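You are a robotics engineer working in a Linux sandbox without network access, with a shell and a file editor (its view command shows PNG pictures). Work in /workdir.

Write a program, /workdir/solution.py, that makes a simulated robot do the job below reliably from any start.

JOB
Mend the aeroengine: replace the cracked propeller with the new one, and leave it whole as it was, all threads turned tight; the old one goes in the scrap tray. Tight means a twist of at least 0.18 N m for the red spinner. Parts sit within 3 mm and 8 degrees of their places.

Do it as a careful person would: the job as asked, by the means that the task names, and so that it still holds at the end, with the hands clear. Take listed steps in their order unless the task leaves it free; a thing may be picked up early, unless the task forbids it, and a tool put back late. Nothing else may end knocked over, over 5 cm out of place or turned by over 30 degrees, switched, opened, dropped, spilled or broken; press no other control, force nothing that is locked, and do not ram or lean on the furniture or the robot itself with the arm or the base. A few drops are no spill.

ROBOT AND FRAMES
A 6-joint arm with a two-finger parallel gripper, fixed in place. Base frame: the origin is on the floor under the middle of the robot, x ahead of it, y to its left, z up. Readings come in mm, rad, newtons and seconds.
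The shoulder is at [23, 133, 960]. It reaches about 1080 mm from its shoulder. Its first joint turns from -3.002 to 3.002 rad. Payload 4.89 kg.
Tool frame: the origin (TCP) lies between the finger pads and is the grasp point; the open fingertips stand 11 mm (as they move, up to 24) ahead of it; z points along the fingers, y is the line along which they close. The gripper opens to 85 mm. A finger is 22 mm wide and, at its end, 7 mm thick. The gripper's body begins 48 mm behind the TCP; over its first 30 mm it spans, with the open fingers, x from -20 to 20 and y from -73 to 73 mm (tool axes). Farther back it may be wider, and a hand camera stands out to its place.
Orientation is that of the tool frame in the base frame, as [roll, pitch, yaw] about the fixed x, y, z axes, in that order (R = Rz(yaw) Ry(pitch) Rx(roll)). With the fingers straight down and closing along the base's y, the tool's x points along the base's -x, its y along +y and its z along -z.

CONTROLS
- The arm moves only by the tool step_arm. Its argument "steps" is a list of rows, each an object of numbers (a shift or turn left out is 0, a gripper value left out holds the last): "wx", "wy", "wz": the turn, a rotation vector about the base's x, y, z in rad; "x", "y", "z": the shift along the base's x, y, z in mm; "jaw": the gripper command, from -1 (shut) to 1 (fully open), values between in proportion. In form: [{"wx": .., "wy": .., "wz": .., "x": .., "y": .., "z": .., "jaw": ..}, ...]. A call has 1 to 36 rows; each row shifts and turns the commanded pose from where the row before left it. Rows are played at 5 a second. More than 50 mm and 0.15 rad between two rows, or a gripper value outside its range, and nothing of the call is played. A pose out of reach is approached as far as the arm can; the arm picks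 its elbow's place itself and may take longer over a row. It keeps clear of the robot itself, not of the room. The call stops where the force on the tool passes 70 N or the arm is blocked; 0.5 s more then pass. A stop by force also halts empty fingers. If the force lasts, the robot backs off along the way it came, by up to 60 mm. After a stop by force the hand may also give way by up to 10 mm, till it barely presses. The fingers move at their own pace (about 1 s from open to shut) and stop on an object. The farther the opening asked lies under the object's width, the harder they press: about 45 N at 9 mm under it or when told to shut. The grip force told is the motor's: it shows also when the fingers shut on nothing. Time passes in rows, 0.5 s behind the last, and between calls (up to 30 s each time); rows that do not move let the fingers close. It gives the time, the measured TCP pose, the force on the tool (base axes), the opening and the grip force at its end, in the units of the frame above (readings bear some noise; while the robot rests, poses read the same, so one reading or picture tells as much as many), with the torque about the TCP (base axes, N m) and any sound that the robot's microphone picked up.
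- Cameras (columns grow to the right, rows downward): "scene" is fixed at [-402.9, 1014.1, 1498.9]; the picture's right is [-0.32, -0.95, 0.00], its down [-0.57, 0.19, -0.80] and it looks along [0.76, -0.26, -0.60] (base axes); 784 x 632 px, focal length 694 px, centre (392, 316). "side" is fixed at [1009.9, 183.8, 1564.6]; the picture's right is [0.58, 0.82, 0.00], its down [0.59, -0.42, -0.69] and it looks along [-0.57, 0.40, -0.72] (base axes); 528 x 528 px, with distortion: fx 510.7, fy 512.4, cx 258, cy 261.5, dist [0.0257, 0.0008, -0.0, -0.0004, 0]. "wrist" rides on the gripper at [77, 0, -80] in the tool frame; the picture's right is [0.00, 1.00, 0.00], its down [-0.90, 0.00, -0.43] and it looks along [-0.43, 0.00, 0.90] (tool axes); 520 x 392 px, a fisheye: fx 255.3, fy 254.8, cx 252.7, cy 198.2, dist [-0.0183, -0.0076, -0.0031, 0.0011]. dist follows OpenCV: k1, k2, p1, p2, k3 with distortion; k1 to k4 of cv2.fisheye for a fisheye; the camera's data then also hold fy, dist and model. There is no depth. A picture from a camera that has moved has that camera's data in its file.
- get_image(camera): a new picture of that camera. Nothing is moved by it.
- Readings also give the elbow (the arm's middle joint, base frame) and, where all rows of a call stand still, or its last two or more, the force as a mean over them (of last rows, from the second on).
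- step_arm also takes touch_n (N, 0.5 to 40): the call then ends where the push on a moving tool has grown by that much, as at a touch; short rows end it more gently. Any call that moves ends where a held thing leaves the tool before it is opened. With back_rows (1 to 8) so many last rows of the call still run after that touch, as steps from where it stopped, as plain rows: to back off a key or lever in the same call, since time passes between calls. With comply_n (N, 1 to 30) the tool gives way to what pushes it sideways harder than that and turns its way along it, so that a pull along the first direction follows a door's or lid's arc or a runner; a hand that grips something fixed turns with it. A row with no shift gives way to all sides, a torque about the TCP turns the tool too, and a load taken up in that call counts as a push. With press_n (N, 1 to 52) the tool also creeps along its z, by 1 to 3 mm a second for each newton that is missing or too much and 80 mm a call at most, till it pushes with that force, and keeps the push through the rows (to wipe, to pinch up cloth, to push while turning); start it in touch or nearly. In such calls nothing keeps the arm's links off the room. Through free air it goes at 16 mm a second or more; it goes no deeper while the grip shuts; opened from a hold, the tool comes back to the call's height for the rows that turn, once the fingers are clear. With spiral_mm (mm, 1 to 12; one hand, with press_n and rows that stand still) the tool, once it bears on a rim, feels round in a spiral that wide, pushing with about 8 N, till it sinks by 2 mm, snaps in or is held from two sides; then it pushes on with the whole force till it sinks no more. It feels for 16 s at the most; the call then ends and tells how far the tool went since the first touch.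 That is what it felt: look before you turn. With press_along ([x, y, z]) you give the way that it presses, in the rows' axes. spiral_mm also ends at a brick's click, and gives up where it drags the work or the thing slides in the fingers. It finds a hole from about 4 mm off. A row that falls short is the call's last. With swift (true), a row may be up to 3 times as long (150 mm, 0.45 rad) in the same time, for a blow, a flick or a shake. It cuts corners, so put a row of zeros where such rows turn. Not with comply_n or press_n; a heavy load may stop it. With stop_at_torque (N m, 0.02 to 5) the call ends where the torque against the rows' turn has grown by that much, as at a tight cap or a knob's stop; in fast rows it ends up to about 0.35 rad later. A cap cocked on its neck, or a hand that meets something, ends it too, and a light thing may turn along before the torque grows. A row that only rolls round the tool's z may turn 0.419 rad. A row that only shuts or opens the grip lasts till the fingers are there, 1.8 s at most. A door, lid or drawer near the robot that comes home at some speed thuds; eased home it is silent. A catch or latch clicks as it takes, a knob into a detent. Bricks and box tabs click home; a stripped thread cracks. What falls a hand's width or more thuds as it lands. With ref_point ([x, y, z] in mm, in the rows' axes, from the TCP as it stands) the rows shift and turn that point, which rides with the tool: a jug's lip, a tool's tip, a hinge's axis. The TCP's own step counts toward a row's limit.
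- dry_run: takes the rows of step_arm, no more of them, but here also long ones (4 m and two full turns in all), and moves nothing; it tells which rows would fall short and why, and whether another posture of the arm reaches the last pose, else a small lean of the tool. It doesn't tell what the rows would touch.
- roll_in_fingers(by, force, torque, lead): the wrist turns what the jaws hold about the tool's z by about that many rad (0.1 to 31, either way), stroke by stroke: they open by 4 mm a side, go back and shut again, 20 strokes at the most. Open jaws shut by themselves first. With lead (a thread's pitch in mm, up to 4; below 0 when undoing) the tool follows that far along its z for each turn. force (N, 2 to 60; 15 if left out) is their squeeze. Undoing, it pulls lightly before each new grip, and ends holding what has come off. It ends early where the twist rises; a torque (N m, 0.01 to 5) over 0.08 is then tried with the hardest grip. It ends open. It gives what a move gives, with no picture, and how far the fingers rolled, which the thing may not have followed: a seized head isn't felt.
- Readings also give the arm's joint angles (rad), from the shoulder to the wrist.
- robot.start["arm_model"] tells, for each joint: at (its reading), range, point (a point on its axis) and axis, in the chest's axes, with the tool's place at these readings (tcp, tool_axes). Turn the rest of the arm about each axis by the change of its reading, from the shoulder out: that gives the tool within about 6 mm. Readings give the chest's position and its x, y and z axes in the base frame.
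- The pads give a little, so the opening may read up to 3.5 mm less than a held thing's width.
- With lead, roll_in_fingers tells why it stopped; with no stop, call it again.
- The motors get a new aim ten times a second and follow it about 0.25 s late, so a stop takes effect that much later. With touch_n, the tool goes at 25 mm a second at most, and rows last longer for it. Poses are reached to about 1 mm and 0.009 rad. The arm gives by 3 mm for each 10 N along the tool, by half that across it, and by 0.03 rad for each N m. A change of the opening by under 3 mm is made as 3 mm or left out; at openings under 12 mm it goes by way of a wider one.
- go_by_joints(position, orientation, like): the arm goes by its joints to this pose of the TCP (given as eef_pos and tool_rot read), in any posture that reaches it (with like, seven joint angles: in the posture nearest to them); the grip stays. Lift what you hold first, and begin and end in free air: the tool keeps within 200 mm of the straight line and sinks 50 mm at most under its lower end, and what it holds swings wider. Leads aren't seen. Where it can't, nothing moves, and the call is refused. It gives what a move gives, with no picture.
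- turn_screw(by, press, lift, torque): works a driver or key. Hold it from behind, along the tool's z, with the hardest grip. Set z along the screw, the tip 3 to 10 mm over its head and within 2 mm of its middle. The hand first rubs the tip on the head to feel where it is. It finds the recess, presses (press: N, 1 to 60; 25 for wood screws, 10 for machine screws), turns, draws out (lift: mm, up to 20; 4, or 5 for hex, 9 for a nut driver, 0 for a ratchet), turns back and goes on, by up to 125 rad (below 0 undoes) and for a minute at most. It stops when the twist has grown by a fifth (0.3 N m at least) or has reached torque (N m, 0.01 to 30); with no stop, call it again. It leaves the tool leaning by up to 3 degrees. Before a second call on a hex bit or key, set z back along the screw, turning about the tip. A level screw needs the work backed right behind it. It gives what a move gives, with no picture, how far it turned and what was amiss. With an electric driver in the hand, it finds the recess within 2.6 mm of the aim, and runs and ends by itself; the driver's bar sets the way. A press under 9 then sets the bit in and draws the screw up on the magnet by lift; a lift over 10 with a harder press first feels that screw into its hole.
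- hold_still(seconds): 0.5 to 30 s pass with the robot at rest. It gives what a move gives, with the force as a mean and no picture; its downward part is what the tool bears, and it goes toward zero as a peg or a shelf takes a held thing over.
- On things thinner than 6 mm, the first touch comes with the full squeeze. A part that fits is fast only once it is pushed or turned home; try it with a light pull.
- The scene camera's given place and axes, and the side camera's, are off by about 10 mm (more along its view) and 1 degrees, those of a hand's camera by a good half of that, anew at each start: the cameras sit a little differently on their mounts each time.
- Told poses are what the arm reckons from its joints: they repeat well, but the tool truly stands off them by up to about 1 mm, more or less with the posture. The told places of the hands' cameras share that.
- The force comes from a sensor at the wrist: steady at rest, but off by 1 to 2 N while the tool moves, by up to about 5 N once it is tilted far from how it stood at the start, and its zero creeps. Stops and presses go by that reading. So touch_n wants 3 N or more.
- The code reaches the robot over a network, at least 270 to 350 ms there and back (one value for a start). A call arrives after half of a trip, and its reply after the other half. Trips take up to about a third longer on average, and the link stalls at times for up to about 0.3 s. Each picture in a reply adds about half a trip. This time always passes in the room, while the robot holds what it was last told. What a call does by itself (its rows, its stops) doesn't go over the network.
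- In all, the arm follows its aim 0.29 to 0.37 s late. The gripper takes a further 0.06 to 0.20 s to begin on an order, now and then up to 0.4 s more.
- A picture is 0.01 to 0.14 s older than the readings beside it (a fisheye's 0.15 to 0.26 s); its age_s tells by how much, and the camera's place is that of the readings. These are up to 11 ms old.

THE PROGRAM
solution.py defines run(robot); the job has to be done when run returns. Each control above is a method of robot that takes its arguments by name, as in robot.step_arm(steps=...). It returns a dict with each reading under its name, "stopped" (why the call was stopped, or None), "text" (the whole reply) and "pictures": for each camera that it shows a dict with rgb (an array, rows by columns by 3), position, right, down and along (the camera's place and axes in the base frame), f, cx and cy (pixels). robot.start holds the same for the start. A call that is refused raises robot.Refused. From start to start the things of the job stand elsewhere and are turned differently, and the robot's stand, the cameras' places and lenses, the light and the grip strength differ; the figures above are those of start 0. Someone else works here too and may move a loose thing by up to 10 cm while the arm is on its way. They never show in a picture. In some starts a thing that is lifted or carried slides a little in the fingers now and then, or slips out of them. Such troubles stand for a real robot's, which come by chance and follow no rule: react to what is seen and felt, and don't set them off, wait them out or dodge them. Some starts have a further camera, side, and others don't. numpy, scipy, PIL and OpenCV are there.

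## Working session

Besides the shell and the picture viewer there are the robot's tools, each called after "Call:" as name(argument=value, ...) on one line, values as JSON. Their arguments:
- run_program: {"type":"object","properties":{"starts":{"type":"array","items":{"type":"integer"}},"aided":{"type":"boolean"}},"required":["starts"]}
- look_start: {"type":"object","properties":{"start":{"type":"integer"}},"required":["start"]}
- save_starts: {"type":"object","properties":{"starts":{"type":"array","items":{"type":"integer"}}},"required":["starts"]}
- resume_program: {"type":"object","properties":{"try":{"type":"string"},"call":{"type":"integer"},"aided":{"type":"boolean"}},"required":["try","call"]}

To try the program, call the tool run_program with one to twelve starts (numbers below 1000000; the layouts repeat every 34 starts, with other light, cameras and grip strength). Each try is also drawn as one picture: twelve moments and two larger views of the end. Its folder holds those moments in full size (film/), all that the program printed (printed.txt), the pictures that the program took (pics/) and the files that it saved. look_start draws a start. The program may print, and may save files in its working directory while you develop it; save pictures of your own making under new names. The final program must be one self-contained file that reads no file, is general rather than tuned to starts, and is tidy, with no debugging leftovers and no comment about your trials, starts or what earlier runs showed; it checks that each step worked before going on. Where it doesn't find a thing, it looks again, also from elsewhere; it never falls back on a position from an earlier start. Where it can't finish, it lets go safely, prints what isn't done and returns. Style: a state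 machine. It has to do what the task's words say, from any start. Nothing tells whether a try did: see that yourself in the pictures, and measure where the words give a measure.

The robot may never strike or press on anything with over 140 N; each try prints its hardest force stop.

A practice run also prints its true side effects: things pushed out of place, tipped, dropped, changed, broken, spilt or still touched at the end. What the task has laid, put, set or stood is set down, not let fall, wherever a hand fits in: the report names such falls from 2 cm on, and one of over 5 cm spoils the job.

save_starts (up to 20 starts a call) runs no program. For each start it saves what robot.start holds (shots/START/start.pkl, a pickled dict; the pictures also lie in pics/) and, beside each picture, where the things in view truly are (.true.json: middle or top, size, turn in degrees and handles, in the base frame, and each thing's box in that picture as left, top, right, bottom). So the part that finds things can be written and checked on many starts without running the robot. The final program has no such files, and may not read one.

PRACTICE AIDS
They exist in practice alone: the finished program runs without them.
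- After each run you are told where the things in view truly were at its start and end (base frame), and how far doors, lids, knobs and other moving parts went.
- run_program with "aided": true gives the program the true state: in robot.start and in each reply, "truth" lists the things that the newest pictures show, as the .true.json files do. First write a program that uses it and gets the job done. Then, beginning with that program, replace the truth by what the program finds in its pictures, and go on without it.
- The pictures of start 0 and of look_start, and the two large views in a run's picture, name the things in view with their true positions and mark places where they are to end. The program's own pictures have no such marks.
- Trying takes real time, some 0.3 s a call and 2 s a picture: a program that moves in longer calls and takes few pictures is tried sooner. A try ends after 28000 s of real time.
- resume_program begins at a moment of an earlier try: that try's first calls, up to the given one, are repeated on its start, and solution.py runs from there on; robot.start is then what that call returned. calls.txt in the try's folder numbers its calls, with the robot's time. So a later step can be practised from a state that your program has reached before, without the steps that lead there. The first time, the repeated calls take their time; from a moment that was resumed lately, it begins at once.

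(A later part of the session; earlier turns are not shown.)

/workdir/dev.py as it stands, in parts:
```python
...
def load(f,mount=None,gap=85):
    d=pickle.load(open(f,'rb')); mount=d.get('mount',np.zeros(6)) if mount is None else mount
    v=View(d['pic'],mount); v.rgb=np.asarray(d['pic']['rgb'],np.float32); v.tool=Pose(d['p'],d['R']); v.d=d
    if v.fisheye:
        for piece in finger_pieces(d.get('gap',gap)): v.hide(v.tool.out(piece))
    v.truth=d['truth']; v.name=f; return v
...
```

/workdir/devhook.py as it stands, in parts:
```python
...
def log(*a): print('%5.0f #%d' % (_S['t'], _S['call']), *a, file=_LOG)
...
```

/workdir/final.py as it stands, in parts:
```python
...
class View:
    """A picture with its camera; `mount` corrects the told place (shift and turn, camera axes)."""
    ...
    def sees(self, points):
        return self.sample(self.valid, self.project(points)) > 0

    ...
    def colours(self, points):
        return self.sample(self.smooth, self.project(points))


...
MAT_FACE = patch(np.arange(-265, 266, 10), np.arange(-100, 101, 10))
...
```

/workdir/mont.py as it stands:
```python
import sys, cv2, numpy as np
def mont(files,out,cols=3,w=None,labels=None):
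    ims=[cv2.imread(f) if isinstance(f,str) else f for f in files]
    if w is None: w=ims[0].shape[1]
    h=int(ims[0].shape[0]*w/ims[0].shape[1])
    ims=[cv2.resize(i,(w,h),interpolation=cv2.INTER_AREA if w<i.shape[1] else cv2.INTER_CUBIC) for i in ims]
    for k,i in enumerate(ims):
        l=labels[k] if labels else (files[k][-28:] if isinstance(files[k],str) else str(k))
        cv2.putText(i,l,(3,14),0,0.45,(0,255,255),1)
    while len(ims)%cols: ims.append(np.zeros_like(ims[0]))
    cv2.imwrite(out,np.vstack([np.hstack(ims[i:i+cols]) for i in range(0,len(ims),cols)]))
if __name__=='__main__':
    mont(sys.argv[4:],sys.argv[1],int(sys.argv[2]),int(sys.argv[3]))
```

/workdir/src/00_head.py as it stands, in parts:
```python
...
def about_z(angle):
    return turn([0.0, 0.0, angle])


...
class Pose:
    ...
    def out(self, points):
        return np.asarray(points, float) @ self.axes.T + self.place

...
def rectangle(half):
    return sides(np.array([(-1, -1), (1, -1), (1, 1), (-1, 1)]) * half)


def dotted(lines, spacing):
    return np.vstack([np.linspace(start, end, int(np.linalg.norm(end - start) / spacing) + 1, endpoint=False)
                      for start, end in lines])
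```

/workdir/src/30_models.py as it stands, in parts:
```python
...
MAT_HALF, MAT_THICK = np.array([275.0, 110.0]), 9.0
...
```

View /workdir/v/a.png

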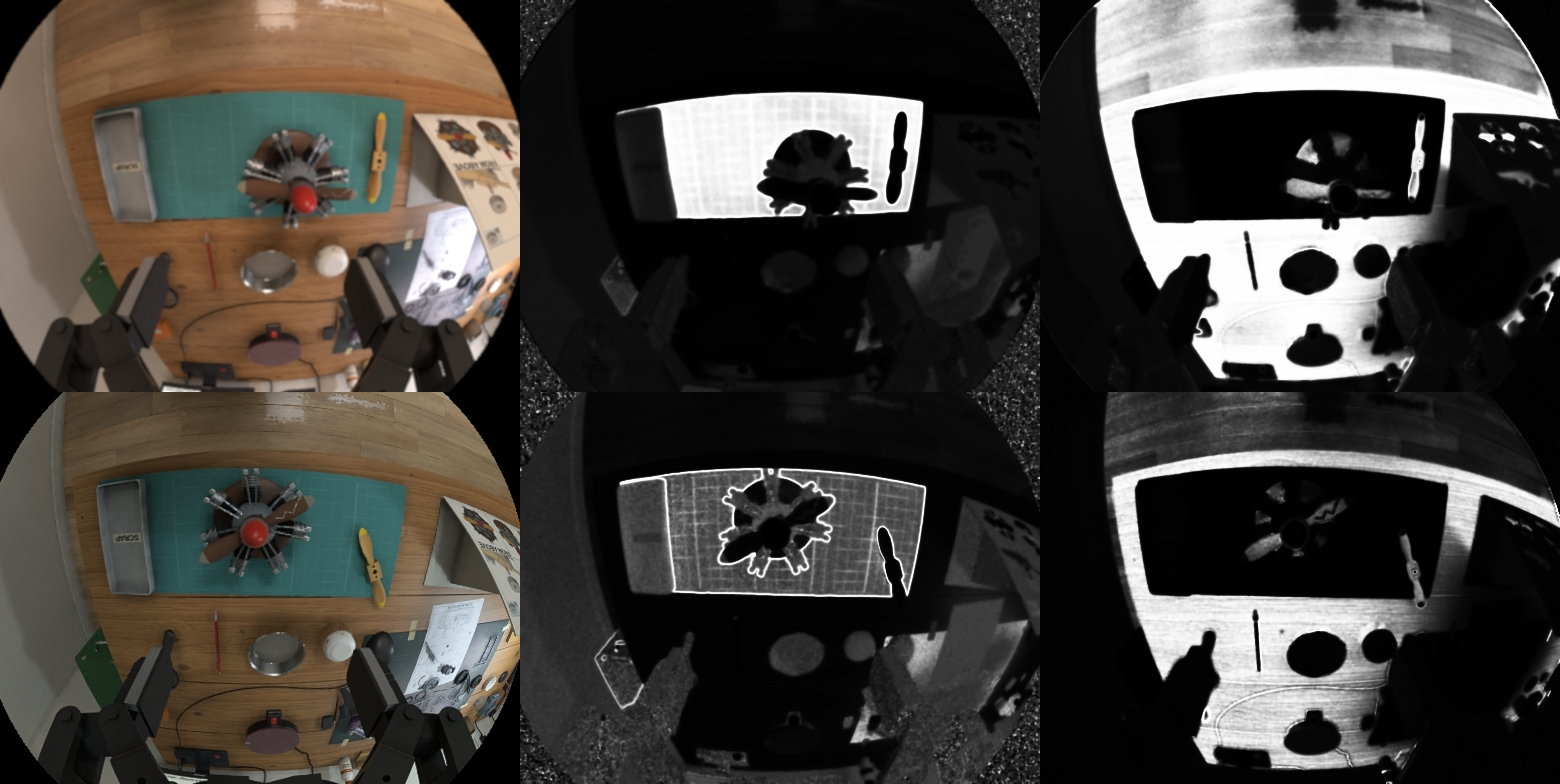

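```bash
cd /workdir && cat > shots.py <<'EOF'
from dev import *
import re
MATS={}
def truth(n):
    T={}
    for f in glob.glob(f'/workdir/shots/{n}/pics/*.true.json'):
        t=json.load(open(f)); t=t.get('things',t) if isinstance(t,dict) else t
        for x in t: T[x['name']]=x
    return T
NS=sorted(map(int,os.listdir('/workdir/shots')))
for n in NS:
    t=truth(n).get('teal project board')
    if t: MATS[n%34]=Pose([*t['centre'][:2],789],about_z(np.radians(t['yaw'])))
for f in sorted(glob.glob('/workdir/runs/0[12]*/008.pkl')):
    n=int(f.split('start')[1].split('/')[0])
    if n%34 not in MATS:
        d=pickle.load(open(f,'rb'))
        if d.get('world') and d['world']['tray']: MATS[n%34]=Pose(*d['world']['mat'])
def start(n): return pickle.load(open(f'/workdir/shots/{n}/start.pkl','rb'))
EOF
cat > t31.py <<'EOF'
from shots import *
print(len(MATS), sorted(set(range(34))-set(MATS)))
A={};Z=[]
for n in NS:
    if n%34 not in MATS: continue
    s=start(n); m=MATS[n%34]; Z.append(s['eef_pos'])
    for cam,p in s['pictures'].items():
        v=View(p); row=[]
        for pts,sign in ((MAT_FACE,-1),(dotted(rectangle(MAT_HALF+25),5),1)):
            P=m.out(np.column_stack([pts,np.zeros(len(pts))])); P=P[v.sees(P)]; c=v.colours(P); l=np.log(c+4)
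            ch=np.column_stack([l[:,0]-l[:,1],l[:,2]-l[:,1],l[:,1]]); ch=ch[sign*ch[:,0]>0.18]
            row+=list(np.median(ch,0))+[len(ch)/len(pts)] if len(ch)>10 else [np.nan]*4
        A.setdefault(cam,[]).append(row+[n])
print(np.percentile(Z,[0,50,100],axis=0))
for cam,a in A.items():
    a=np.array(a); print(cam,len(a)); print(np.nanpercentile(a[:,:8],[0,5,25,50,75,95,100],axis=0)); print(a[np.argsort(a[:,0])[:4]],a[np.argsort(-a[:,0])[:3]])
EOF
python3 t31.py
```

```text
33 [33]
[[ -34.9  -26.  1074.4]
 [ 398.6  375.3 1125.4]
 [ 635.6  583.2 1184.1]]
scene 77
[[-0.54 -0.13  4.13  0.36  0.27 -0.59  4.01  0.34]
 [-0.53 -0.11  4.21  0.4   0.3  -0.57  4.06  0.42]
 [-0.48 -0.08  4.39  0.48  0.35 -0.52  4.18  0.66]
 [-0.45 -0.06  4.48  0.53  0.37 -0.48  4.27  0.74]
 [-0.42 -0.05  4.58  0.56  0.41 -0.43  4.37  0.88]
 [-0.39 -0.01  4.69  0.6   0.44 -0.39  4.49  0.96]
 [-0.36  0.12  4.71  0.63  0.45 -0.31  4.7   0.99]]
[[ -0.54   0.03   4.59   0.52   0.3   -0.39   4.34   0.69  18.  ]
 [ -0.54  -0.06   4.39   0.51   0.31  -0.53   4.06   0.84 220.  ]
 [ -0.54  -0.05   4.24   0.57   0.32  -0.5    4.09   0.96  14.  ]
 [ -0.54  -0.02   4.16   0.57   0.29  -0.41   4.13   0.68 236.  ]] [[ -0.36  -0.08   4.4    0.48   0.42  -0.44   4.16   0.85  25.  ]
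 [ -0.38  -0.12   4.48   0.47   0.45  -0.58   4.32   0.87 102.  ]
 [ -0.38  -0.09   4.48   0.4    0.42  -0.42   4.21   0.58   9.  ]]
wrist 77
[[-0.56 -0.15  4.16  0.21  0.29 -0.56  3.99  0.46]
 [-0.48 -0.11  4.3   0.33  0.35 -0.55  4.18  0.52]
 [-0.46 -0.09  4.48  0.43  0.37 -0.52  4.3   0.68]
 [-0.44 -0.08  4.6   0.52  0.4  -0.5   4.42  0.78]
 [-0.42 -0.06  4.7   0.56  0.41 -0.47  4.52  0.89]
 [-0.4  -0.04  4.8   0.61  0.43 -0.43  4.66  0.98]
 [-0.39 -0.02  5.05  0.63  0.44 -0.4   4.81  1.  ]]
[[ -0.56  -0.02   4.65   0.55   0.29  -0.45   4.37   0.7   52.  ]
 [ -0.53  -0.04   4.7    0.62   0.31  -0.45   4.57   0.96 232.  ]
 [ -0.49  -0.03   4.76   0.6    0.34  -0.43   4.6    0.89   8.  ]
 [ -0.49  -0.04   4.46   0.52   0.35  -0.44   4.43   0.69 216.  ]] [[ -0.39  -0.12   4.38   0.57   0.44  -0.54   4.4    0.84 209.  ]
 [ -0.39  -0.1    4.78   0.39   0.42  -0.5    4.55   0.88  13.  ]
 [ -0.39  -0.08   4.57   0.51   0.4   -0.41   4.42   0.88  25.  ]]
side 77
[[-0.54 -0.12  4.09  0.29  0.26 -0.57  3.89  0.11]
 [-0.51 -0.1   4.22  0.37  0.29 -0.55  4.09  0.54]
 [-0.48 -0.08  4.38  0.5   0.33 -0.51  4.2   0.7 ]
 [-0.45 -0.07  4.46  0.54  0.37 -0.47  4.3   0.84]
 [-0.42 -0.05  4.52  0.57  0.4  -0.42  4.41  0.93]
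 [-0.41 -0.02  4.69  0.61  0.44 -0.33  4.56  1.  ]
 [-0.36 -0.01  4.92  0.63  0.47 -0.28  4.92  1.  ]]
[[ -0.54  -0.06   4.16   0.59   0.3   -0.46   4.13   0.65  10.  ]
 [ -0.53  -0.01   4.68   0.55   0.32  -0.46   4.44   0.79 215.  ]
 [ -0.52  -0.03   4.44   0.51   0.33  -0.48   4.22   0.74  13.  ]
 [ -0.52  -0.06   4.48   0.5    0.26  -0.43   3.89   0.3  219.  ]] [[ -0.36  -0.09   4.63   0.29   0.43  -0.49   4.32   0.66 228.  ]
 [ -0.38  -0.05   4.49   0.53   0.47  -0.5    4.27   0.71 205.  ]
 [ -0.39  -0.09   4.68   0.49   0.47  -0.56   4.41   0.52  17.  ]]
```

```bash
cd /workdir && wc -l src/*.py && cat src/00_head.py src/05_hand.py src/10_view.py src/20_fit.py
```

```text
  118 src/00_head.py
   40 src/05_hand.py
   68 src/10_view.py
   95 src/20_fit.py
  112 src/30_models.py
  102 src/40_find.py
  152 src/50_arm.py
  127 src/60_world.py
  154 src/65_sight.py
  179 src/70_plan.py
  337 src/80_job.py
 1484 total
"""Replaces the cracked propeller of a model aeroengine.

The hand camera finds the things by colour and fits their outlines; it is calibrated on the spot against the mat
and the engine. A state machine takes spinner, hub plate and cracked propeller off, lays the propeller in the scrap
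tray, and mounts the new propeller, the plate and the spinner. Lengths are in mm, angles in rad.
"""
from dataclasses import dataclass
from functools import lru_cache
from itertools import product

import cv2
import numpy as np
from scipy.spatial.transform import Rotation


class Trouble(Exception):
    """A step did not work; the job looks again and goes on from what it finds."""


# ---------------------------------------------------------------- geometry

UP = np.array([0.0, 0.0, 1.0])


def unit(v):
    v = np.asarray(v, float)
    return v / np.linalg.norm(v, axis=-1, keepdims=True)


def turn(rotvec):
    return Rotation.from_rotvec(rotvec).as_matrix()


def about_z(angle):
    return turn([0.0, 0.0, angle])


def angle_of(axes):
    return Rotation.from_matrix(axes).as_rotvec()


def tipping(start, end):
    """The shortest turn that takes one direction into another."""
    axis = np.cross(start, end)
    size = np.linalg.norm(axis)
    return axis / max(size, 1e-9) * np.arctan2(size, start @ end)


def wrap(angle, period=2 * np.pi):
    return (angle + period / 2) % period - period / 2


class Pose:
    def __init__(self, place, axes=None):
        self.place = np.array(place, float)
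        self.axes = np.eye(3) if axes is None else np.array(axes, float)

    def __matmul__(self, other):
        return Pose(self.out(other.place), self.axes @ other.axes)

    def inverse(self):
        return Pose(-self.place @ self.axes, self.axes.T)

    def out(self, points):
        return np.asarray(points, float) @ self.axes.T + self.place

    def into(self, points):
        return (np.asarray(points, float) - self.place) @ self.axes

    def nudged(self, change, axes=None):
        """Shifted and turned about its origin, along `axes` (its own if left out)."""
        axes = self.axes if axes is None else axes
        change = np.asarray(change, float)
        return Pose(self.place + axes @ change[:3], turn(axes @ change[3:]) @ self.axes)

    def shifted(self, shift):
        return Pose(self.place + shift, self.axes)

    def at_height(self, z):
        return Pose([*self.place[:2], z], self.axes)

    def backed(self, distance):
        return self.shifted(-distance * self.axes[:, 2])

    def levelled(self):
        return Pose(self.place, turn(tipping(self.axes[:, 2], UP)) @ self.axes)

    def apart(self, other):
        """The level distance to another pose."""
        return np.linalg.norm((self.place - other.place)[:2])

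    @property
    def yaw(self):
        return np.arctan2(self.axes[1, 0], self.axes[0, 0])

    @property
    def tilt(self):
        return np.arccos(min(1.0, abs(self.axes[2, 2])))


def ring(radius, z, count, x=0.0):
    angle = np.arange(count) * 2 * np.pi / count
    return np.stack([x + radius * np.cos(angle), radius * np.sin(angle), np.full(count, float(z))], -1)


def sides(corners):
    return list(zip(corners, np.roll(corners, -1, 0)))


def rectangle(half):
    return sides(np.array([(-1, -1), (1, -1), (1, 1), (-1, 1)]) * half)


def dotted(lines, spacing):
    return np.vstack([np.linspace(start, end, int(np.linalg.norm(end - start) / spacing) + 1, endpoint=False)
                      for start, end in lines])


# ---------------------------------------------------------------- shape of the hand

DOWN = np.diag([1.0, -1.0, -1.0])
FULL_GAP = 85.0
# Balls (x, y, z, radius) round the gripper's body and the camera.
HAND_BALLS = np.array([(0, 0, -105, 45), (0, 0, -135, 45), (0, 0, -170, 46), (0, 0, -205, 48), (0, 0, -242, 52),
                       (78, 0, -92, 27), (52, 0, -104, 26)], float)


def fingertip(gap):
    """How far the fingertips stand ahead of the TCP at this opening."""
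    return 24.0 - 57.2 * (1 - np.sqrt(1 - ((gap / 2 - 6.2) / 57.2) ** 2))


def finger_pieces(gap):
    """Points on the convex pieces of the fingers and the palm, in the tool frame; the two fingertips come first."""
    pad, tip, knuckle = gap / 2, fingertip(gap), 61 + 0.14 * gap
    outlines = [
        (11, [(pad, tip), (pad + 7.5, tip), (pad + 7.5, tip - 38), (pad, tip - 38)]),
        (14, [(pad + 1, tip - 38), (pad + 14, tip - 36), (pad + 31, tip - 50), (pad + 1, tip - 52)]),
        (14, [(pad + 31, tip - 50), (knuckle, -70), (knuckle, -82), (30, -85), (pad + 10, tip - 52)]),
        (20, [(pad, tip - 42), (pad + 12, tip - 42), (20, -80), (6, -80)]),
        (20, [(0, -63), (42, -63), (42, -85), (0, -85)])]
    return [np.array([(x, side * y, z) for x in np.linspace(-half, half, 4)
                      for y, z in dotted(sides(np.array(outline, float)), 8)])
            for half, outline in outlines for side in (-1, 1)]


@lru_cache(maxsize=None)
def hand_balls(gap):
    points = np.vstack(finger_pieces(gap))
    return np.vstack([np.column_stack([points, np.zeros(len(points))]), HAND_BALLS])


def fingertip_corners(gap):
    """The corners of both fingertips, finger by finger."""
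    return np.array([[(x, side * (gap / 2 + y), fingertip(gap)) for x in (-11, 11) for y in (0, 7.5)]
                     for side in (-1, 1)])


# ---------------------------------------------------------------- cameras

class View:
    """A picture with its camera; `mount` corrects the told place (shift and turn, camera axes)."""

    def __init__(self, picture, mount=np.zeros(6)):
        self.smooth = cv2.GaussianBlur(np.asarray(picture["rgb"], np.float32), (0, 0), 0.8)
        self.focal = np.array([picture["f"], picture.get("fy", picture["f"])], float)
        self.middle = np.array([picture["cx"], picture["cy"]], float) - 0.5
        self.fisheye = picture.get("model") == "fisheye"
        self.dist = np.zeros(5)
        if picture.get("dist") is not None:
            self.dist[:len(picture["dist"])] = picture["dist"]
        axes = np.array([picture["right"], picture["down"], picture["along"]], float).T
        self.told = Pose(picture["position"], Rotation.from_matrix(axes).as_matrix())
        self.camera = self.told.nudged(mount)
        self.valid = np.ones(self.smooth.shape[:2], np.uint8)
        if self.fisheye:
            rows, cols = np.indices(self.valid.shape)
            self.valid[np.hypot(cols - self.middle[0], rows - self.middle[1]) > 1.02 * self.focal[0]] = 0

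    def hide(self, points):
        """Marks what a convex body covers as not valid."""
        outline = cv2.convexHull(self.project(points).astype(np.float32))
        cv2.fillConvexPoly(self.valid, np.round(outline).astype(np.int32), 0)

    def _stretch(self, angle):
        k, a2 = self.dist, angle * angle
        return 1 + a2 * (k[0] + a2 * (k[1] + a2 * (k[2] + a2 * k[3])))

    def project(self, points):
        c = self.camera.into(points)
        if self.fisheye:
            radius = np.maximum(np.hypot(c[..., 0], c[..., 1]), 1e-9)
            angle = np.arctan2(radius, c[..., 2])
            flat = c[..., :2] * (angle * self._stretch(np.minimum(angle, 1.4)) / radius)[..., None]
        else:
            flat = c[..., :2] / np.maximum(c[..., 2:], 1e-3)
            r2 = np.minimum((flat ** 2).sum(-1, keepdims=True), 1.0)
            flat = flat * (1 + r2 * (self.dist[0] + r2 * self.dist[1]))
        return flat * self.focal + self.middle

    @staticmethod
    def sample(image, pixels):
        pixels = np.clip(np.asarray(pixels), -1e4, 1e4).astype(np.float32)
        lead = pixels.shape[:-1]
        flat = pixels.reshape(-1, 2)
        padded = np.pad(flat, ((0, 512 - len(flat) % 512), (0, 0))).reshape(-1, 512, 2)
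        values = cv2.remap(image, padded, None, cv2.INTER_LINEAR)
        return values.reshape((-1,) + image.shape[2:])[:len(flat)].reshape(lead + image.shape[2:])

    def sees(self, points):
        return self.sample(self.valid, self.project(points)) > 0

    def shows(self, pose):
        """Whether a thing there would be near enough, and well within the picture."""
        offset = self.camera.into(pose.place)
        return np.linalg.norm(offset) < 400 and unit(offset)[2] > 0.7

    def along_ray(self, pose, z):
        """The pose at another height that shows at the same place in the picture."""
        ray = pose.place - self.camera.place
        return pose.shifted(ray * (z - pose.place[2]) / ray[2])

    def colours(self, points):
        return self.sample(self.smooth, self.project(points))


# ---------------------------------------------------------------- fitting outlines to pictures

ANY, DARKER = np.zeros(3), -np.ones(3) / 2
REDDER, TEALER = np.array([0.7, -1.4, 0.0]), np.array([-1.5, 1.5, 0.0])
OPPONENT = np.array([[0.4, 0.4, 0.4], [1.0, -1.0, 0.0], [0.4, 0.4, -0.8]]).T


def edge(points, along, tint=ANY):
    """Rows of edge points, their direction (inside on the left) and the colour step expected inward."""
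    return np.hstack(np.broadcast_arrays(points, along, tint))


def line_edge(start, end, count, tint=ANY):
    start, end = np.array(start, float), np.array(end, float)
    return edge(start + np.outer((np.arange(count) + 0.5) / count, end - start), unit(end - start), tint)


def ring_edge(radius, z, count, x=0.0, tint=ANY):
    return edge(ring(radius, z, count, x), np.cross(UP, ring(1, 0, count)), tint)


def convex_edge(cloud, eye, count, tint):
    """The silhouette of a convex body about the origin."""
    look = unit(-eye)
    first = unit(np.cross(look, [0.3, 0.9, 0.1]))
    side = ring(1, 0, count)[:, :2] @ np.array([first, np.cross(first, look)])
    offset = cloud - eye
    points = cloud[np.argmax((offset @ side.T) / (offset @ look)[:, None], 0)]
    return edge(points, np.cross(side, look), tint)


class Sighting:
    """A model's edges as one picture shows them, and the colour edges that lie near them."""

    def __init__(self, view, model, pose, reach):
        edges = model(pose.into(view.camera.place))
        self.count = len(edges)
        edges = edges[view.sees(pose.out(edges[:, :3]))]
        self.view, self.points = view, edges[:, :3]
        pixels = view.project(pose.out(self.points))
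        along = view.project(pose.out(self.points + 0.1 * edges[:, 3:6])) - pixels
        self.normals = unit(along[:, ::-1] * [-1, 1] + 1e-12)
        steps = np.arange(-np.ceil(2 * reach) - 3, np.ceil(2 * reach) + 4) / 2
        colours = view.sample(view.smooth, pixels[:, None] + steps[:, None] * self.normals[:, None])
        step = colours[:, :-4] - colours[:, 4:]
        tinted = np.einsum("ndc,nc->nd", step, edges[:, 6:])
        strength = np.where(edges[:, 6:].any(1, keepdims=True), tinted, np.linalg.norm(step @ OPPONENT, axis=-1))
        strength = strength / (colours.mean((1, 2))[:, None] + 25)
        left, here, right = strength[:, :-2], strength[:, 1:-1], strength[:, 2:]
        offsets = steps[3:-3] + 0.25 * (right - left) / np.maximum(2 * here - left - right, 1e-9)
        worth = np.where((here > left) & (here >= right), np.clip(here, 0, None), 0)
        worth = worth / (worth + 0.12)
        best = np.argmax(worth * np.exp(-0.5 * (steps[3:-3] / (0.7 * reach)) ** 2), 1)[:, None]
        self.weights = np.take_along_axis(worth, best, 1)[:, 0]
        self.offsets = np.where(self.weights > 0, np.take_along_axis(offsets, best, 1)[:, 0], 0)
        self.targets = (pixels * self.normals).sum(1) + self.offsets

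    def misses(self, pose):
        return (self.view.project(pose.out(self.points)) * self.normals).sum(1) - self.targets


def fit_edges(layout, spread, reaches):
    """Finds the numbers x, each about 0 by `spread`, for which layout(x) = [(view, model, pose)] fits best.

    Returns x and the share of the edges that the pictures confirm.
    """
    spread = np.array(spread, float)
    free = np.flatnonzero(spread)
    x = np.zeros(len(spread))

    def misses(at):
        return np.concatenate([seen.misses(pose) for seen, (_, _, pose) in zip(sightings, layout(at))])

    for reach in reaches:
        sightings = [Sighting(view, model, pose, reach) for view, model, pose in layout(x)]
        trust = np.concatenate([seen.weights for seen in sightings])
        if len(trust) < 8:
            return x, 0.0
        miss = misses(x)
        slopes = np.stack([(misses(x + 1e-3 * spread * np.eye(len(x))[k]) - miss) / 1e-3 for k in free], 1)
        change = np.zeros(len(free))
        for scale in np.geomspace(reach, max(0.5, reach / 5), 6):
            weighted = slopes.T * trust ** 2 / (1 + ((miss + slopes @ change) / scale) ** 2) ** 2
            change = -np.linalg.solve(weighted @ slopes + np.eye(len(free)), weighted @ miss + x[free] / spread[free])
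        x[free] += change * spread[free]
    sightings = [Sighting(view, model, pose, 1.5) for view, model, pose in layout(x)]
    confirmed = np.concatenate([np.minimum(seen.weights / 0.55, 1) * (np.abs(seen.offsets) < 1) for seen in sightings])
    return x, confirmed.sum() / max(len(confirmed), 0.6 * sightings[0].count)


def fit_pose(views, model, guess, spread, axes=None, reaches=(6, 4, 3, 2, 1.5)):
    x, quality = fit_edges(lambda x: [(view, model, guess.nudged(x, axes)) for view in views], spread, reaches)
    return guess.nudged(x, axes), quality
```

```bash
cd /workdir && cat src/30_models.py src/40_find.py src/50_arm.py
```

```text
# ---------------------------------------------------------------- shapes of the things

MAT_HALF, MAT_THICK = np.array([275.0, 110.0]), 9.0
TRAY_HALF, TRAY_HEIGHT, TRAY_FLOOR = np.array([102.0, 44.5]), 24.0, 4.0
LEAFLET_LONG, LEAFLET_DEEP, LEAFLET_TOP = 420.0, 193.0, np.array([140.0, 262.0])
SPINNER_RADIUS, SPINNER_HALF = 15.0, 17.7
PLATE_RADIUS, PLATE_HALF = 17.0, 4.5
BLADE_REACH, BLADE_THICK, HUB_HALF = 84.0, 6.0, np.array([16.0, 13.0, 7.0])
HUB_HOLES = ((4.4, 14, 0), (2.4, 8, -11), (2.4, 8, 11))
# Sections of a blade: distance from the middle, half chord, half thickness, pitch angle.
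BLADE = np.array([[20, 8.8, 4.0, 0.67], [30, 10.0, 3.0, 0.55], [42, 12.3, 2.4, 0.43], [55, 12.7, 2.0, 0.35],
                  [68, 11.1, 1.8, 0.27], [76, 8.6, 1.7, 0.25], [82, 4.2, 1.6, 0.22]])
# The engine, from the middle of its foot.
CYLINDER_STEP = 2 * np.pi / 7
FOOT_RADIUS, FLANGE_TOP, SHAFT_TOP = 66.3, 88.0, 122.0
ROCKER_PLACE, ROCKER_HALF = np.array([74.9, 7.0, 65.0]), np.array([3.0, 3.7])


def slab_edge(half, low, high, eye, tint):
    edges = []
    for start, end in rectangle(half):
        along = unit(end - start)
        z = low if (eye[:2] - start) @ [along[1], -along[0]] > 0 else high
        edges.append(line_edge([*start, z], [*end, z], int(np.linalg.norm(end - start) / 15), tint))
    return np.vstack(edges)


def mat_model(eye):
    return slab_edge(MAT_HALF, -MAT_THICK, 0.0, eye, TEALER)


def tray_model(eye):
    return slab_edge(TRAY_HALF, 0.0, TRAY_HEIGHT, eye, ANY)


def leaflet_model(eye):
    """From the front corner next to the mat; x points to the mat, y to the back."""
    return np.vstack([line_edge([0, 0, 0], [0, LEAFLET_DEEP, 0], 16), line_edge([-150, 0, 4], [0, 0, 4], 10),
                      line_edge([0, 0, 4], [0, *(0.7 * LEAFLET_TOP)], 12)])


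def rocker_edges():
    """The bright caps at the ends of the seven cylinders."""
    rows = []
    for k, side in product(range(7), (-1, 1)):
        rocker = Pose(np.zeros(3), about_z(k * CYLINDER_STEP)) @ Pose(ROCKER_PLACE * [1, side, 1])
        rows += [line_edge(rocker.out([*start, 0]), rocker.out([*end, 0]), 2, -DARKER)
                 for start, end in rectangle(ROCKER_HALF)[:3]]
    return np.vstack(rows)


ROCKER_EDGES = rocker_edges()


def engine_model(eye):
    foot = ring_edge(FOOT_RADIUS, 2.5, 49, tint=-TEALER)
    return np.vstack([ROCKER_EDGES, foot[foot[:, :2] @ eye[:2] > -1000]])


SPINNER_SKIN = np.vstack([ring(SPINNER_RADIUS, -SPINNER_HALF, 48)] + [
    ring(SPINNER_RADIUS * np.cos(a) ** 1.3, SPINNER_HALF - 23.4 * (1 - np.sin(a)), 48)
    for a in np.linspace(0, np.pi / 2, 14)])


def spinner_model(eye):
    return convex_edge(SPINNER_SKIN, eye, 40, REDDER)


def plate_model(eye):
    return np.vstack([ring_edge(PLATE_RADIUS, PLATE_HALF, 36), ring_edge(4.3, PLATE_HALF, 14)])


def blade_skin():
    """Rings of points round both blades."""
    reach = np.linspace(BLADE[0, 0], BLADE[-1, 0], 16)
    chord, thick, pitch = (np.interp(reach, BLADE[:, 0], BLADE[:, k])[:, None] for k in (1, 2, 3))
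    circle = ring(1, 0, 24)
    across = (chord * circle[:, 0] + 1j * thick * circle[:, 1]) * np.exp(1j * pitch)
    one = np.stack(np.broadcast_arrays(reach[:, None], across.real, across.imag), -1)
    return np.stack([one, one * [-1, -1, 1]])


BLADE_SKIN = blade_skin()


def blades_model(eye):
    side = np.cross([1, 0, 0], -eye)
    edges = []
    for blade in BLADE_SKIN:
        offset = blade - eye
        bearing = (offset @ side) / -(offset[..., 1:] @ eye[1:])
        for pick, way in ((bearing.argmax(1), -1), (bearing.argmin(1), 1)):
            points = blade[np.arange(len(blade)), pick]
            along = unit(np.gradient(points, axis=0))
            edges.append(edge(points, way * along * np.sign(along[:, :1])))
        end = np.sign(blade[0, 0, 0])
        edges += 3 * [edge([[end * BLADE_REACH, 0, 0]], [0, end, 0])]
    return np.vstack(edges)


def propeller_model(eye):
    top = HUB_HALF[2]
    edges = [blades_model(eye)]
    if eye[2] > 0.25 * np.linalg.norm(eye):
        edges += [ring_edge(radius, top, count, x, DARKER) for radius, count, x in HUB_HOLES]
    for start, end in rectangle(HUB_HALF[:2]):
        edges.append(line_edge([*start, top], [*end, top], 8))
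        if start[1] == end[1] and eye[1] / start[1] > 1:
            edges.append(line_edge([*start, -top], [*end, -top], 8))
    return np.vstack(edges)


# ---------------------------------------------------------------- finding things by colour and outline

# Colours: log(red / green), log(blue / green) and log(green), then how far each may be off.
TEAL, WOOD = (-0.32, -0.10, 4.5, 0.22, 0.22, 9), (0.37, -0.47, 4.5, 0.16, 0.20, 9)
GREY = (0.08, -0.10, 4.5, 0.14, 0.18, 9)
RED, YELLOW = (1.30, -0.25, 4.5, 0.55, 0.50, 9), (0.24, -1.10, 4.9, 0.20, 0.58, 9)
OCHRE, BROWN = (0.31, -0.55, 4.7, 0.16, 0.24, 0.7), (0.41, -0.34, 3.7, 0.17, 0.19, 0.65)


def likeness(rgb, colour):
    logs = np.log(rgb + 4)
    traits = np.concatenate([logs[..., ::2] - logs[..., 1:2], logs[..., 1:2]], -1)
    return 1 / (1 + (((traits - colour[:3]) / colour[3:]) ** 2).sum(-1) ** 2)


def patch(xs, ys, mirrored=False):
    points = np.array(list(product(xs, ys)), float)
    return np.vstack([points, -points]) if mirrored else points


def rings(*radii):
    return np.vstack([ring(radius, 0, 24)[:, :2] for radius in radii])


def spokes(radii, widths, phase):
    return np.vstack([patch(radii, widths) @ about_z((k + phase) * CYLINDER_STEP)[:2, :2].T for k in range(7)])


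def blades_pattern(colour, weight):
    reach = np.arange(10, 70, 4)
    return [(patch(reach, (-6, 0, 6), True), colour, weight),
            (patch(reach, (-20, -16, 16, 20), True), colour, -0.6 * weight),
            (patch((74, 78, 82), (-3, 0, 3), True), colour, -0.2 * weight)]


@dataclass(frozen=True, eq=False)
class Kind:
    """How a thing looks: its edges, and patches of colour (points, colour, weight) at `height` over its origin."""
    name: str
    model: object
    pattern: list
    height: float
    period: float = 0.0
    step: float = 2.0


MAT_FACE = patch(np.arange(-265, 266, 10), np.arange(-100, 101, 10))
MAT = Kind("mat", mat_model, [(MAT_FACE, TEAL, 1), (MAT_FACE, WOOD, -1),
                              (dotted(rectangle(MAT_HALF + 15), 10), TEAL, -1)], 0, np.pi, 10)
TRAY = Kind("scrap tray", tray_model, [(patch(np.arange(-95, 96, 10), np.arange(-38, 39, 9.5)), GREY, 1),
                                       (dotted(rectangle(TRAY_HALF + 14), 10), GREY, -1)], TRAY_HEIGHT / 2, np.pi, 4)
LEAFLET = Kind("leaflet", leaflet_model, [
    (patch((-25, -15, -5), np.arange(5, 190, 8)), GREY, 1), (patch((5, 12), np.arange(-10, 200, 8)), GREY, -0.7),
    (patch(np.arange(-60, 0, 8), (-14, -6)), GREY, -0.3)], 0, 2 * np.pi, 3)
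ENGINE = Kind("engine", engine_model, [(spokes((40, 50, 60, 70), (-6, 0, 6), 0), GREY, 1),
                                       (spokes((60, 70, 80), (-6, 0, 6), 0.5), GREY, -1)], 60, CYLINDER_STEP)
SPINNER = Kind("spinner", spinner_model, [(rings(4, 8, 12), RED, 1), (rings(26), RED, -1)], 0)
PLATE = Kind("hub plate", plate_model, [(rings(8, 11, 14), GREY, 1), (rings(23), GREY, -1)], PLATE_HALF)
OLD = Kind("cracked propeller", propeller_model, blades_pattern(BROWN, 1), 1, np.pi)
NEW = Kind("new propeller", propeller_model, blades_pattern(OCHRE, 0.45) + [
    (patch((73, 76, 79), (-2, 0, 2), True), YELLOW, 0.55), (patch((72, 78), (-18, 18), True), YELLOW, -0.35)], 1, np.pi)


def colour_match(views, kind, pose):
    """How well the pictures show the thing's colours there, from 0 to 1."""
    total = 0.0
    for points, colour, weight in kind.pattern:
        points = pose.out(np.column_stack([points, np.full(len(points), kind.height)]))
        values = np.concatenate([likeness(view.colours(points[view.sees(points)]), colour) for view in views])
        total += weight * values.sum() / max(len(values), len(points) / 2)
    return total


def candidates(views, kind, middle, half, count, yaws=None):
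    """The level poses within `half` of the pose `middle`, along its axes, whose colours match best."""
    size = max(np.abs(points).max() for points, _, _ in kind.pattern)
    xs, ys = (np.arange(-reach - size, reach + size, kind.step) for reach in half)
    cells = np.stack([*np.meshgrid(xs, ys), np.zeros((len(ys), len(xs)))], -1)
    points = middle.out(cells) + kind.height * UP
    above = [(view.colours(points), view.sees(points)) for view in views]
    seen = np.maximum(sum(valid for _, valid in above), 1)
    maps = {colour: (sum(likeness(rgb, colour) * valid for rgb, valid in above) / seen).astype(np.float32)
            for _, colour, _ in kind.pattern}
    if yaws is None:
        yaws = np.arange(0, kind.period or 1e-3, min(0.06, 2 * kind.step / size))
    centre = int(1.2 * size / kind.step) + 2
    scores = np.zeros((len(yaws),) + seen.shape, np.float32)
    for (k, yaw), colour in product(enumerate(yaws), maps):
        kernel = np.zeros((2 * centre + 1, 2 * centre + 1), np.float32)
        for spots, _, weight in (part for part in kind.pattern if part[1] == colour):
            cols, rows = np.round(about_z(yaw)[:2, :2] @ spots.T / kind.step).astype(int) + centre
            np.add.at(kernel, (rows, cols), weight / len(spots))
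        scores[k] += cv2.filter2D(maps[colour], -1, kernel, borderType=cv2.BORDER_CONSTANT)
    best = np.where((np.abs(cells[..., :2]) <= half).all(-1), scores.max(0), 0)
    found = []
    while len(found) < count and best.max() > 0.15:
        cell = np.unravel_index(best.argmax(), best.shape)
        found.append(middle @ Pose(cells[cell], about_z(yaws[scores[(slice(None), *cell)].argmax()])))
        best[np.linalg.norm(cells - cells[cell], axis=-1) < 20] = 0
    return found


# ---------------------------------------------------------------- the arm

UPPER_ARM, FOREARM, WRIST_SIDE, WRIST_BEND, WRIST_TO_TCP = 425.0, 392.0, 134.0, 100.0, 242.0
ROLL_LIMIT, SPARE_REACH = 2.85, 3.0


class Arm:
    def __init__(self, robot):
        self.robot = robot
        start = robot.start
        self.shoulder = np.add(start["chest position"], start["arm_model"]["point"][0])
        self.held = 0.0  # the width of what the fingers hold
        self.read(start)
        self.camera_on_tool = self.tool.inverse() @ View(start["pictures"]["wrist"]).told
        self.mount = np.zeros(6)

    def read(self, reply):
        self.tool = Pose(reply["eef_pos"], Rotation.from_euler("xyz", reply["tool_rot"]).as_matrix())
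        self.gap = float(np.clip(reply["finger_gap"], 0, FULL_GAP))
        self.squeeze, self.moment = reply["gripper_force"], np.array(reply["moment"])
        stopped = reply["stopped"] or ""
        if self.held and (self.gap < 0.6 * self.held or "held thing left" in stopped):
            self.held = 0.0
            raise Trouble("the part slipped out of the fingers")
        return stopped

    def look(self):
        view = View(self.robot.get_image(camera="wrist")["pictures"]["wrist"], self.mount)
        self.tool = view.told @ self.camera_on_tool.inverse()
        for piece in finger_pieces(self.gap):
            view.hide(self.tool.out(piece))
        return view

    def swing(self, place):
        """The first joint's angle that puts the wrist there."""
        x, y = (place - self.shoulder)[:2]
        return np.arctan2(y, x) - np.arcsin(WRIST_SIDE / max(np.hypot(x, y), WRIST_SIDE))

    def posture(self, tool):
        """Reach to spare, the last joint's angle, and balls round wrist and forearm."""
        along = tool.axes[:, 2]
        wrist = tool.place - WRIST_TO_TCP * along
        left = about_z(self.swing(wrist))[:, 1]
        outward = unit(np.cross(along, left))
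        bend = wrist - WRIST_BEND * outward
        end = bend - WRIST_SIDE * left
        span = np.linalg.norm(end - self.shoulder)
        back = (self.shoulder - end) / span
        rise = np.arccos(np.clip((span ** 2 + FOREARM ** 2 - UPPER_ARM ** 2) / (2 * span * FOREARM), -1, 1))
        elbow = end + FOREARM * (turn(rise * left) @ back)
        centres = np.vstack([np.linspace(wrist, bend, 3), np.linspace(bend, end, 4), np.linspace(end, elbow, 10)])
        roll = np.arctan2(np.cross(-outward, tool.axes[:, 0]) @ -along, -outward @ tool.axes[:, 0])
        return UPPER_ARM + FOREARM - span, roll, np.column_stack([centres, np.full(len(centres), 48.0)])

    def upright(self, place, roll=0.0):
        """The tool straight down, with the camera toward the robot and then turned by `roll`."""
        place = np.array(place, float)
        return Pose(place, about_z(self.swing(place) + np.pi + roll) @ DOWN)

    def behind(self, tool, distance):
        """The pose backed along the fingers by this distance, or as far as the arm reaches."""
        while distance > 2 and self.posture(tool.backed(distance))[0] < SPARE_REACH + 1:
            distance -= 2
        return tool.backed(distance)

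    def way(self, start, goal, step, turn_step):
        """Poses on the line to the goal, turning the way round that the last joint allows."""
        leans = [tipping(-UP, pose.axes[:, 2]) for pose in (start, goal)]
        yaws = [Pose(pose.place, turn(-lean) @ pose.axes).yaw for pose, lean in zip((start, goal), leans)]
        expected = self.posture(goal)[1] - self.posture(start)[1] + wrap(self.swing(goal.place) - self.swing(start.place))
        spin = expected + wrap(yaws[1] - yaws[0] - expected)
        count = int(max(np.linalg.norm(goal.place - start.place) / step,
                        (abs(spin) + np.linalg.norm(leans[1] - leans[0])) / turn_step)) + 1
        return [Pose(start.place + t * (goal.place - start.place),
                     turn(leans[0] + t * (leans[1] - leans[0])) @ about_z(yaws[0] + t * spin) @ DOWN)
                for t in np.arange(1, count + 1) / count]

    def move(self, goal, step=30.0, **guards):
        """Goes straight to the goal; returns why it stopped short, if it did."""
        poses = [self.tool] + self.way(self.tool, goal, step, min(0.14, step / 100))
        rows = [dict(zip(("x", "y", "z", "wx", "wy", "wz"),
                         map(float, [*(after.place - before.place), *angle_of(after.axes @ before.axes.T)])))
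                for before, after in zip(poses, poses[1:])] + [{"x": 0.0}]
        for first in range(0, len(rows), 36):
            stopped = self.read(self.robot.step_arm(steps=rows[first:first + 36], **guards))
            if stopped:
                return stopped
        return ""

    def go(self, goal, step=30.0, **guards):
        stopped = self.move(goal, step, **guards)
        if stopped:
            raise Trouble(f"a move was cut short ({stopped})")

    def settle(self, goal):
        """Goes the last bit, and once more if the arm stands off."""
        for _ in range(3):
            if np.linalg.norm(goal.place - self.tool.place) < 0.4 and \
                    np.linalg.norm(angle_of(goal.axes @ self.tool.axes.T)) < 0.006:
                return
            self.go(goal, 8)

    def feel(self, distance, force=4.0):
        """Goes down until it touches; tells whether it did."""
        return bool(self.move(self.tool.shifted(-distance * UP), 2.0, touch_n=force))

    def stay(self, rows=3, **guards):
        return self.read(self.robot.step_arm(steps=[{"x": 0.0}] * rows, **guards))

    def draw_back(self, distance):
        """Backs off along the fingers, giving way where something binds."""
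        goal = self.behind(self.tool, distance)
        for _ in range(4):
            left = (self.tool.place - goal.place) @ goal.axes[:, 2]
            if not self.move(self.tool.backed(left), 5.0, touch_n=7):
                return
            self.stay(comply_n=2)
        raise Trouble("the hand is caught")

    def set_gap(self, gap):
        self.held = 0.0
        self.read(self.robot.step_arm(steps=[{"jaw": float(2 * min(gap / FULL_GAP, 1) - 1)}]))
        self.stay(1)

    def close(self, width):
        """Shuts the fingers; tells whether they hold something about this wide."""
        self.set_gap(0)
        if self.squeeze > 5 and abs(self.gap - width) < 4.5:
            self.held = self.gap
        return self.held > 0

    def roll(self, direction, squeeze, torque):
        """Turns what the jaws hold along its thread until the robot tells of an end."""
        self.held = 0.0
        for _ in range(3):
            stopped = self.read(self.robot.roll_in_fingers(
                by=31 * direction, force=squeeze, torque=torque, lead=THREAD_PITCH * direction))
            if stopped:
                return stopped
        return "it turns without end"

    def twist(self, torque):
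        """Turns the shut hand the tightening way, bit by bit; tells whether the twist rose to this torque."""
        self.stay(5)
        unloaded = self.moment[2]
        for _ in range(20):
            stopped = self.read(self.robot.step_arm(steps=[{"wz": -0.01}] * 6 + [{"x": 0.0}] * 5, stop_at_torque=torque))
            if stopped or self.moment[2] - unloaded > torque:
                return not stopped or "torque grew" in stopped
        return False
```

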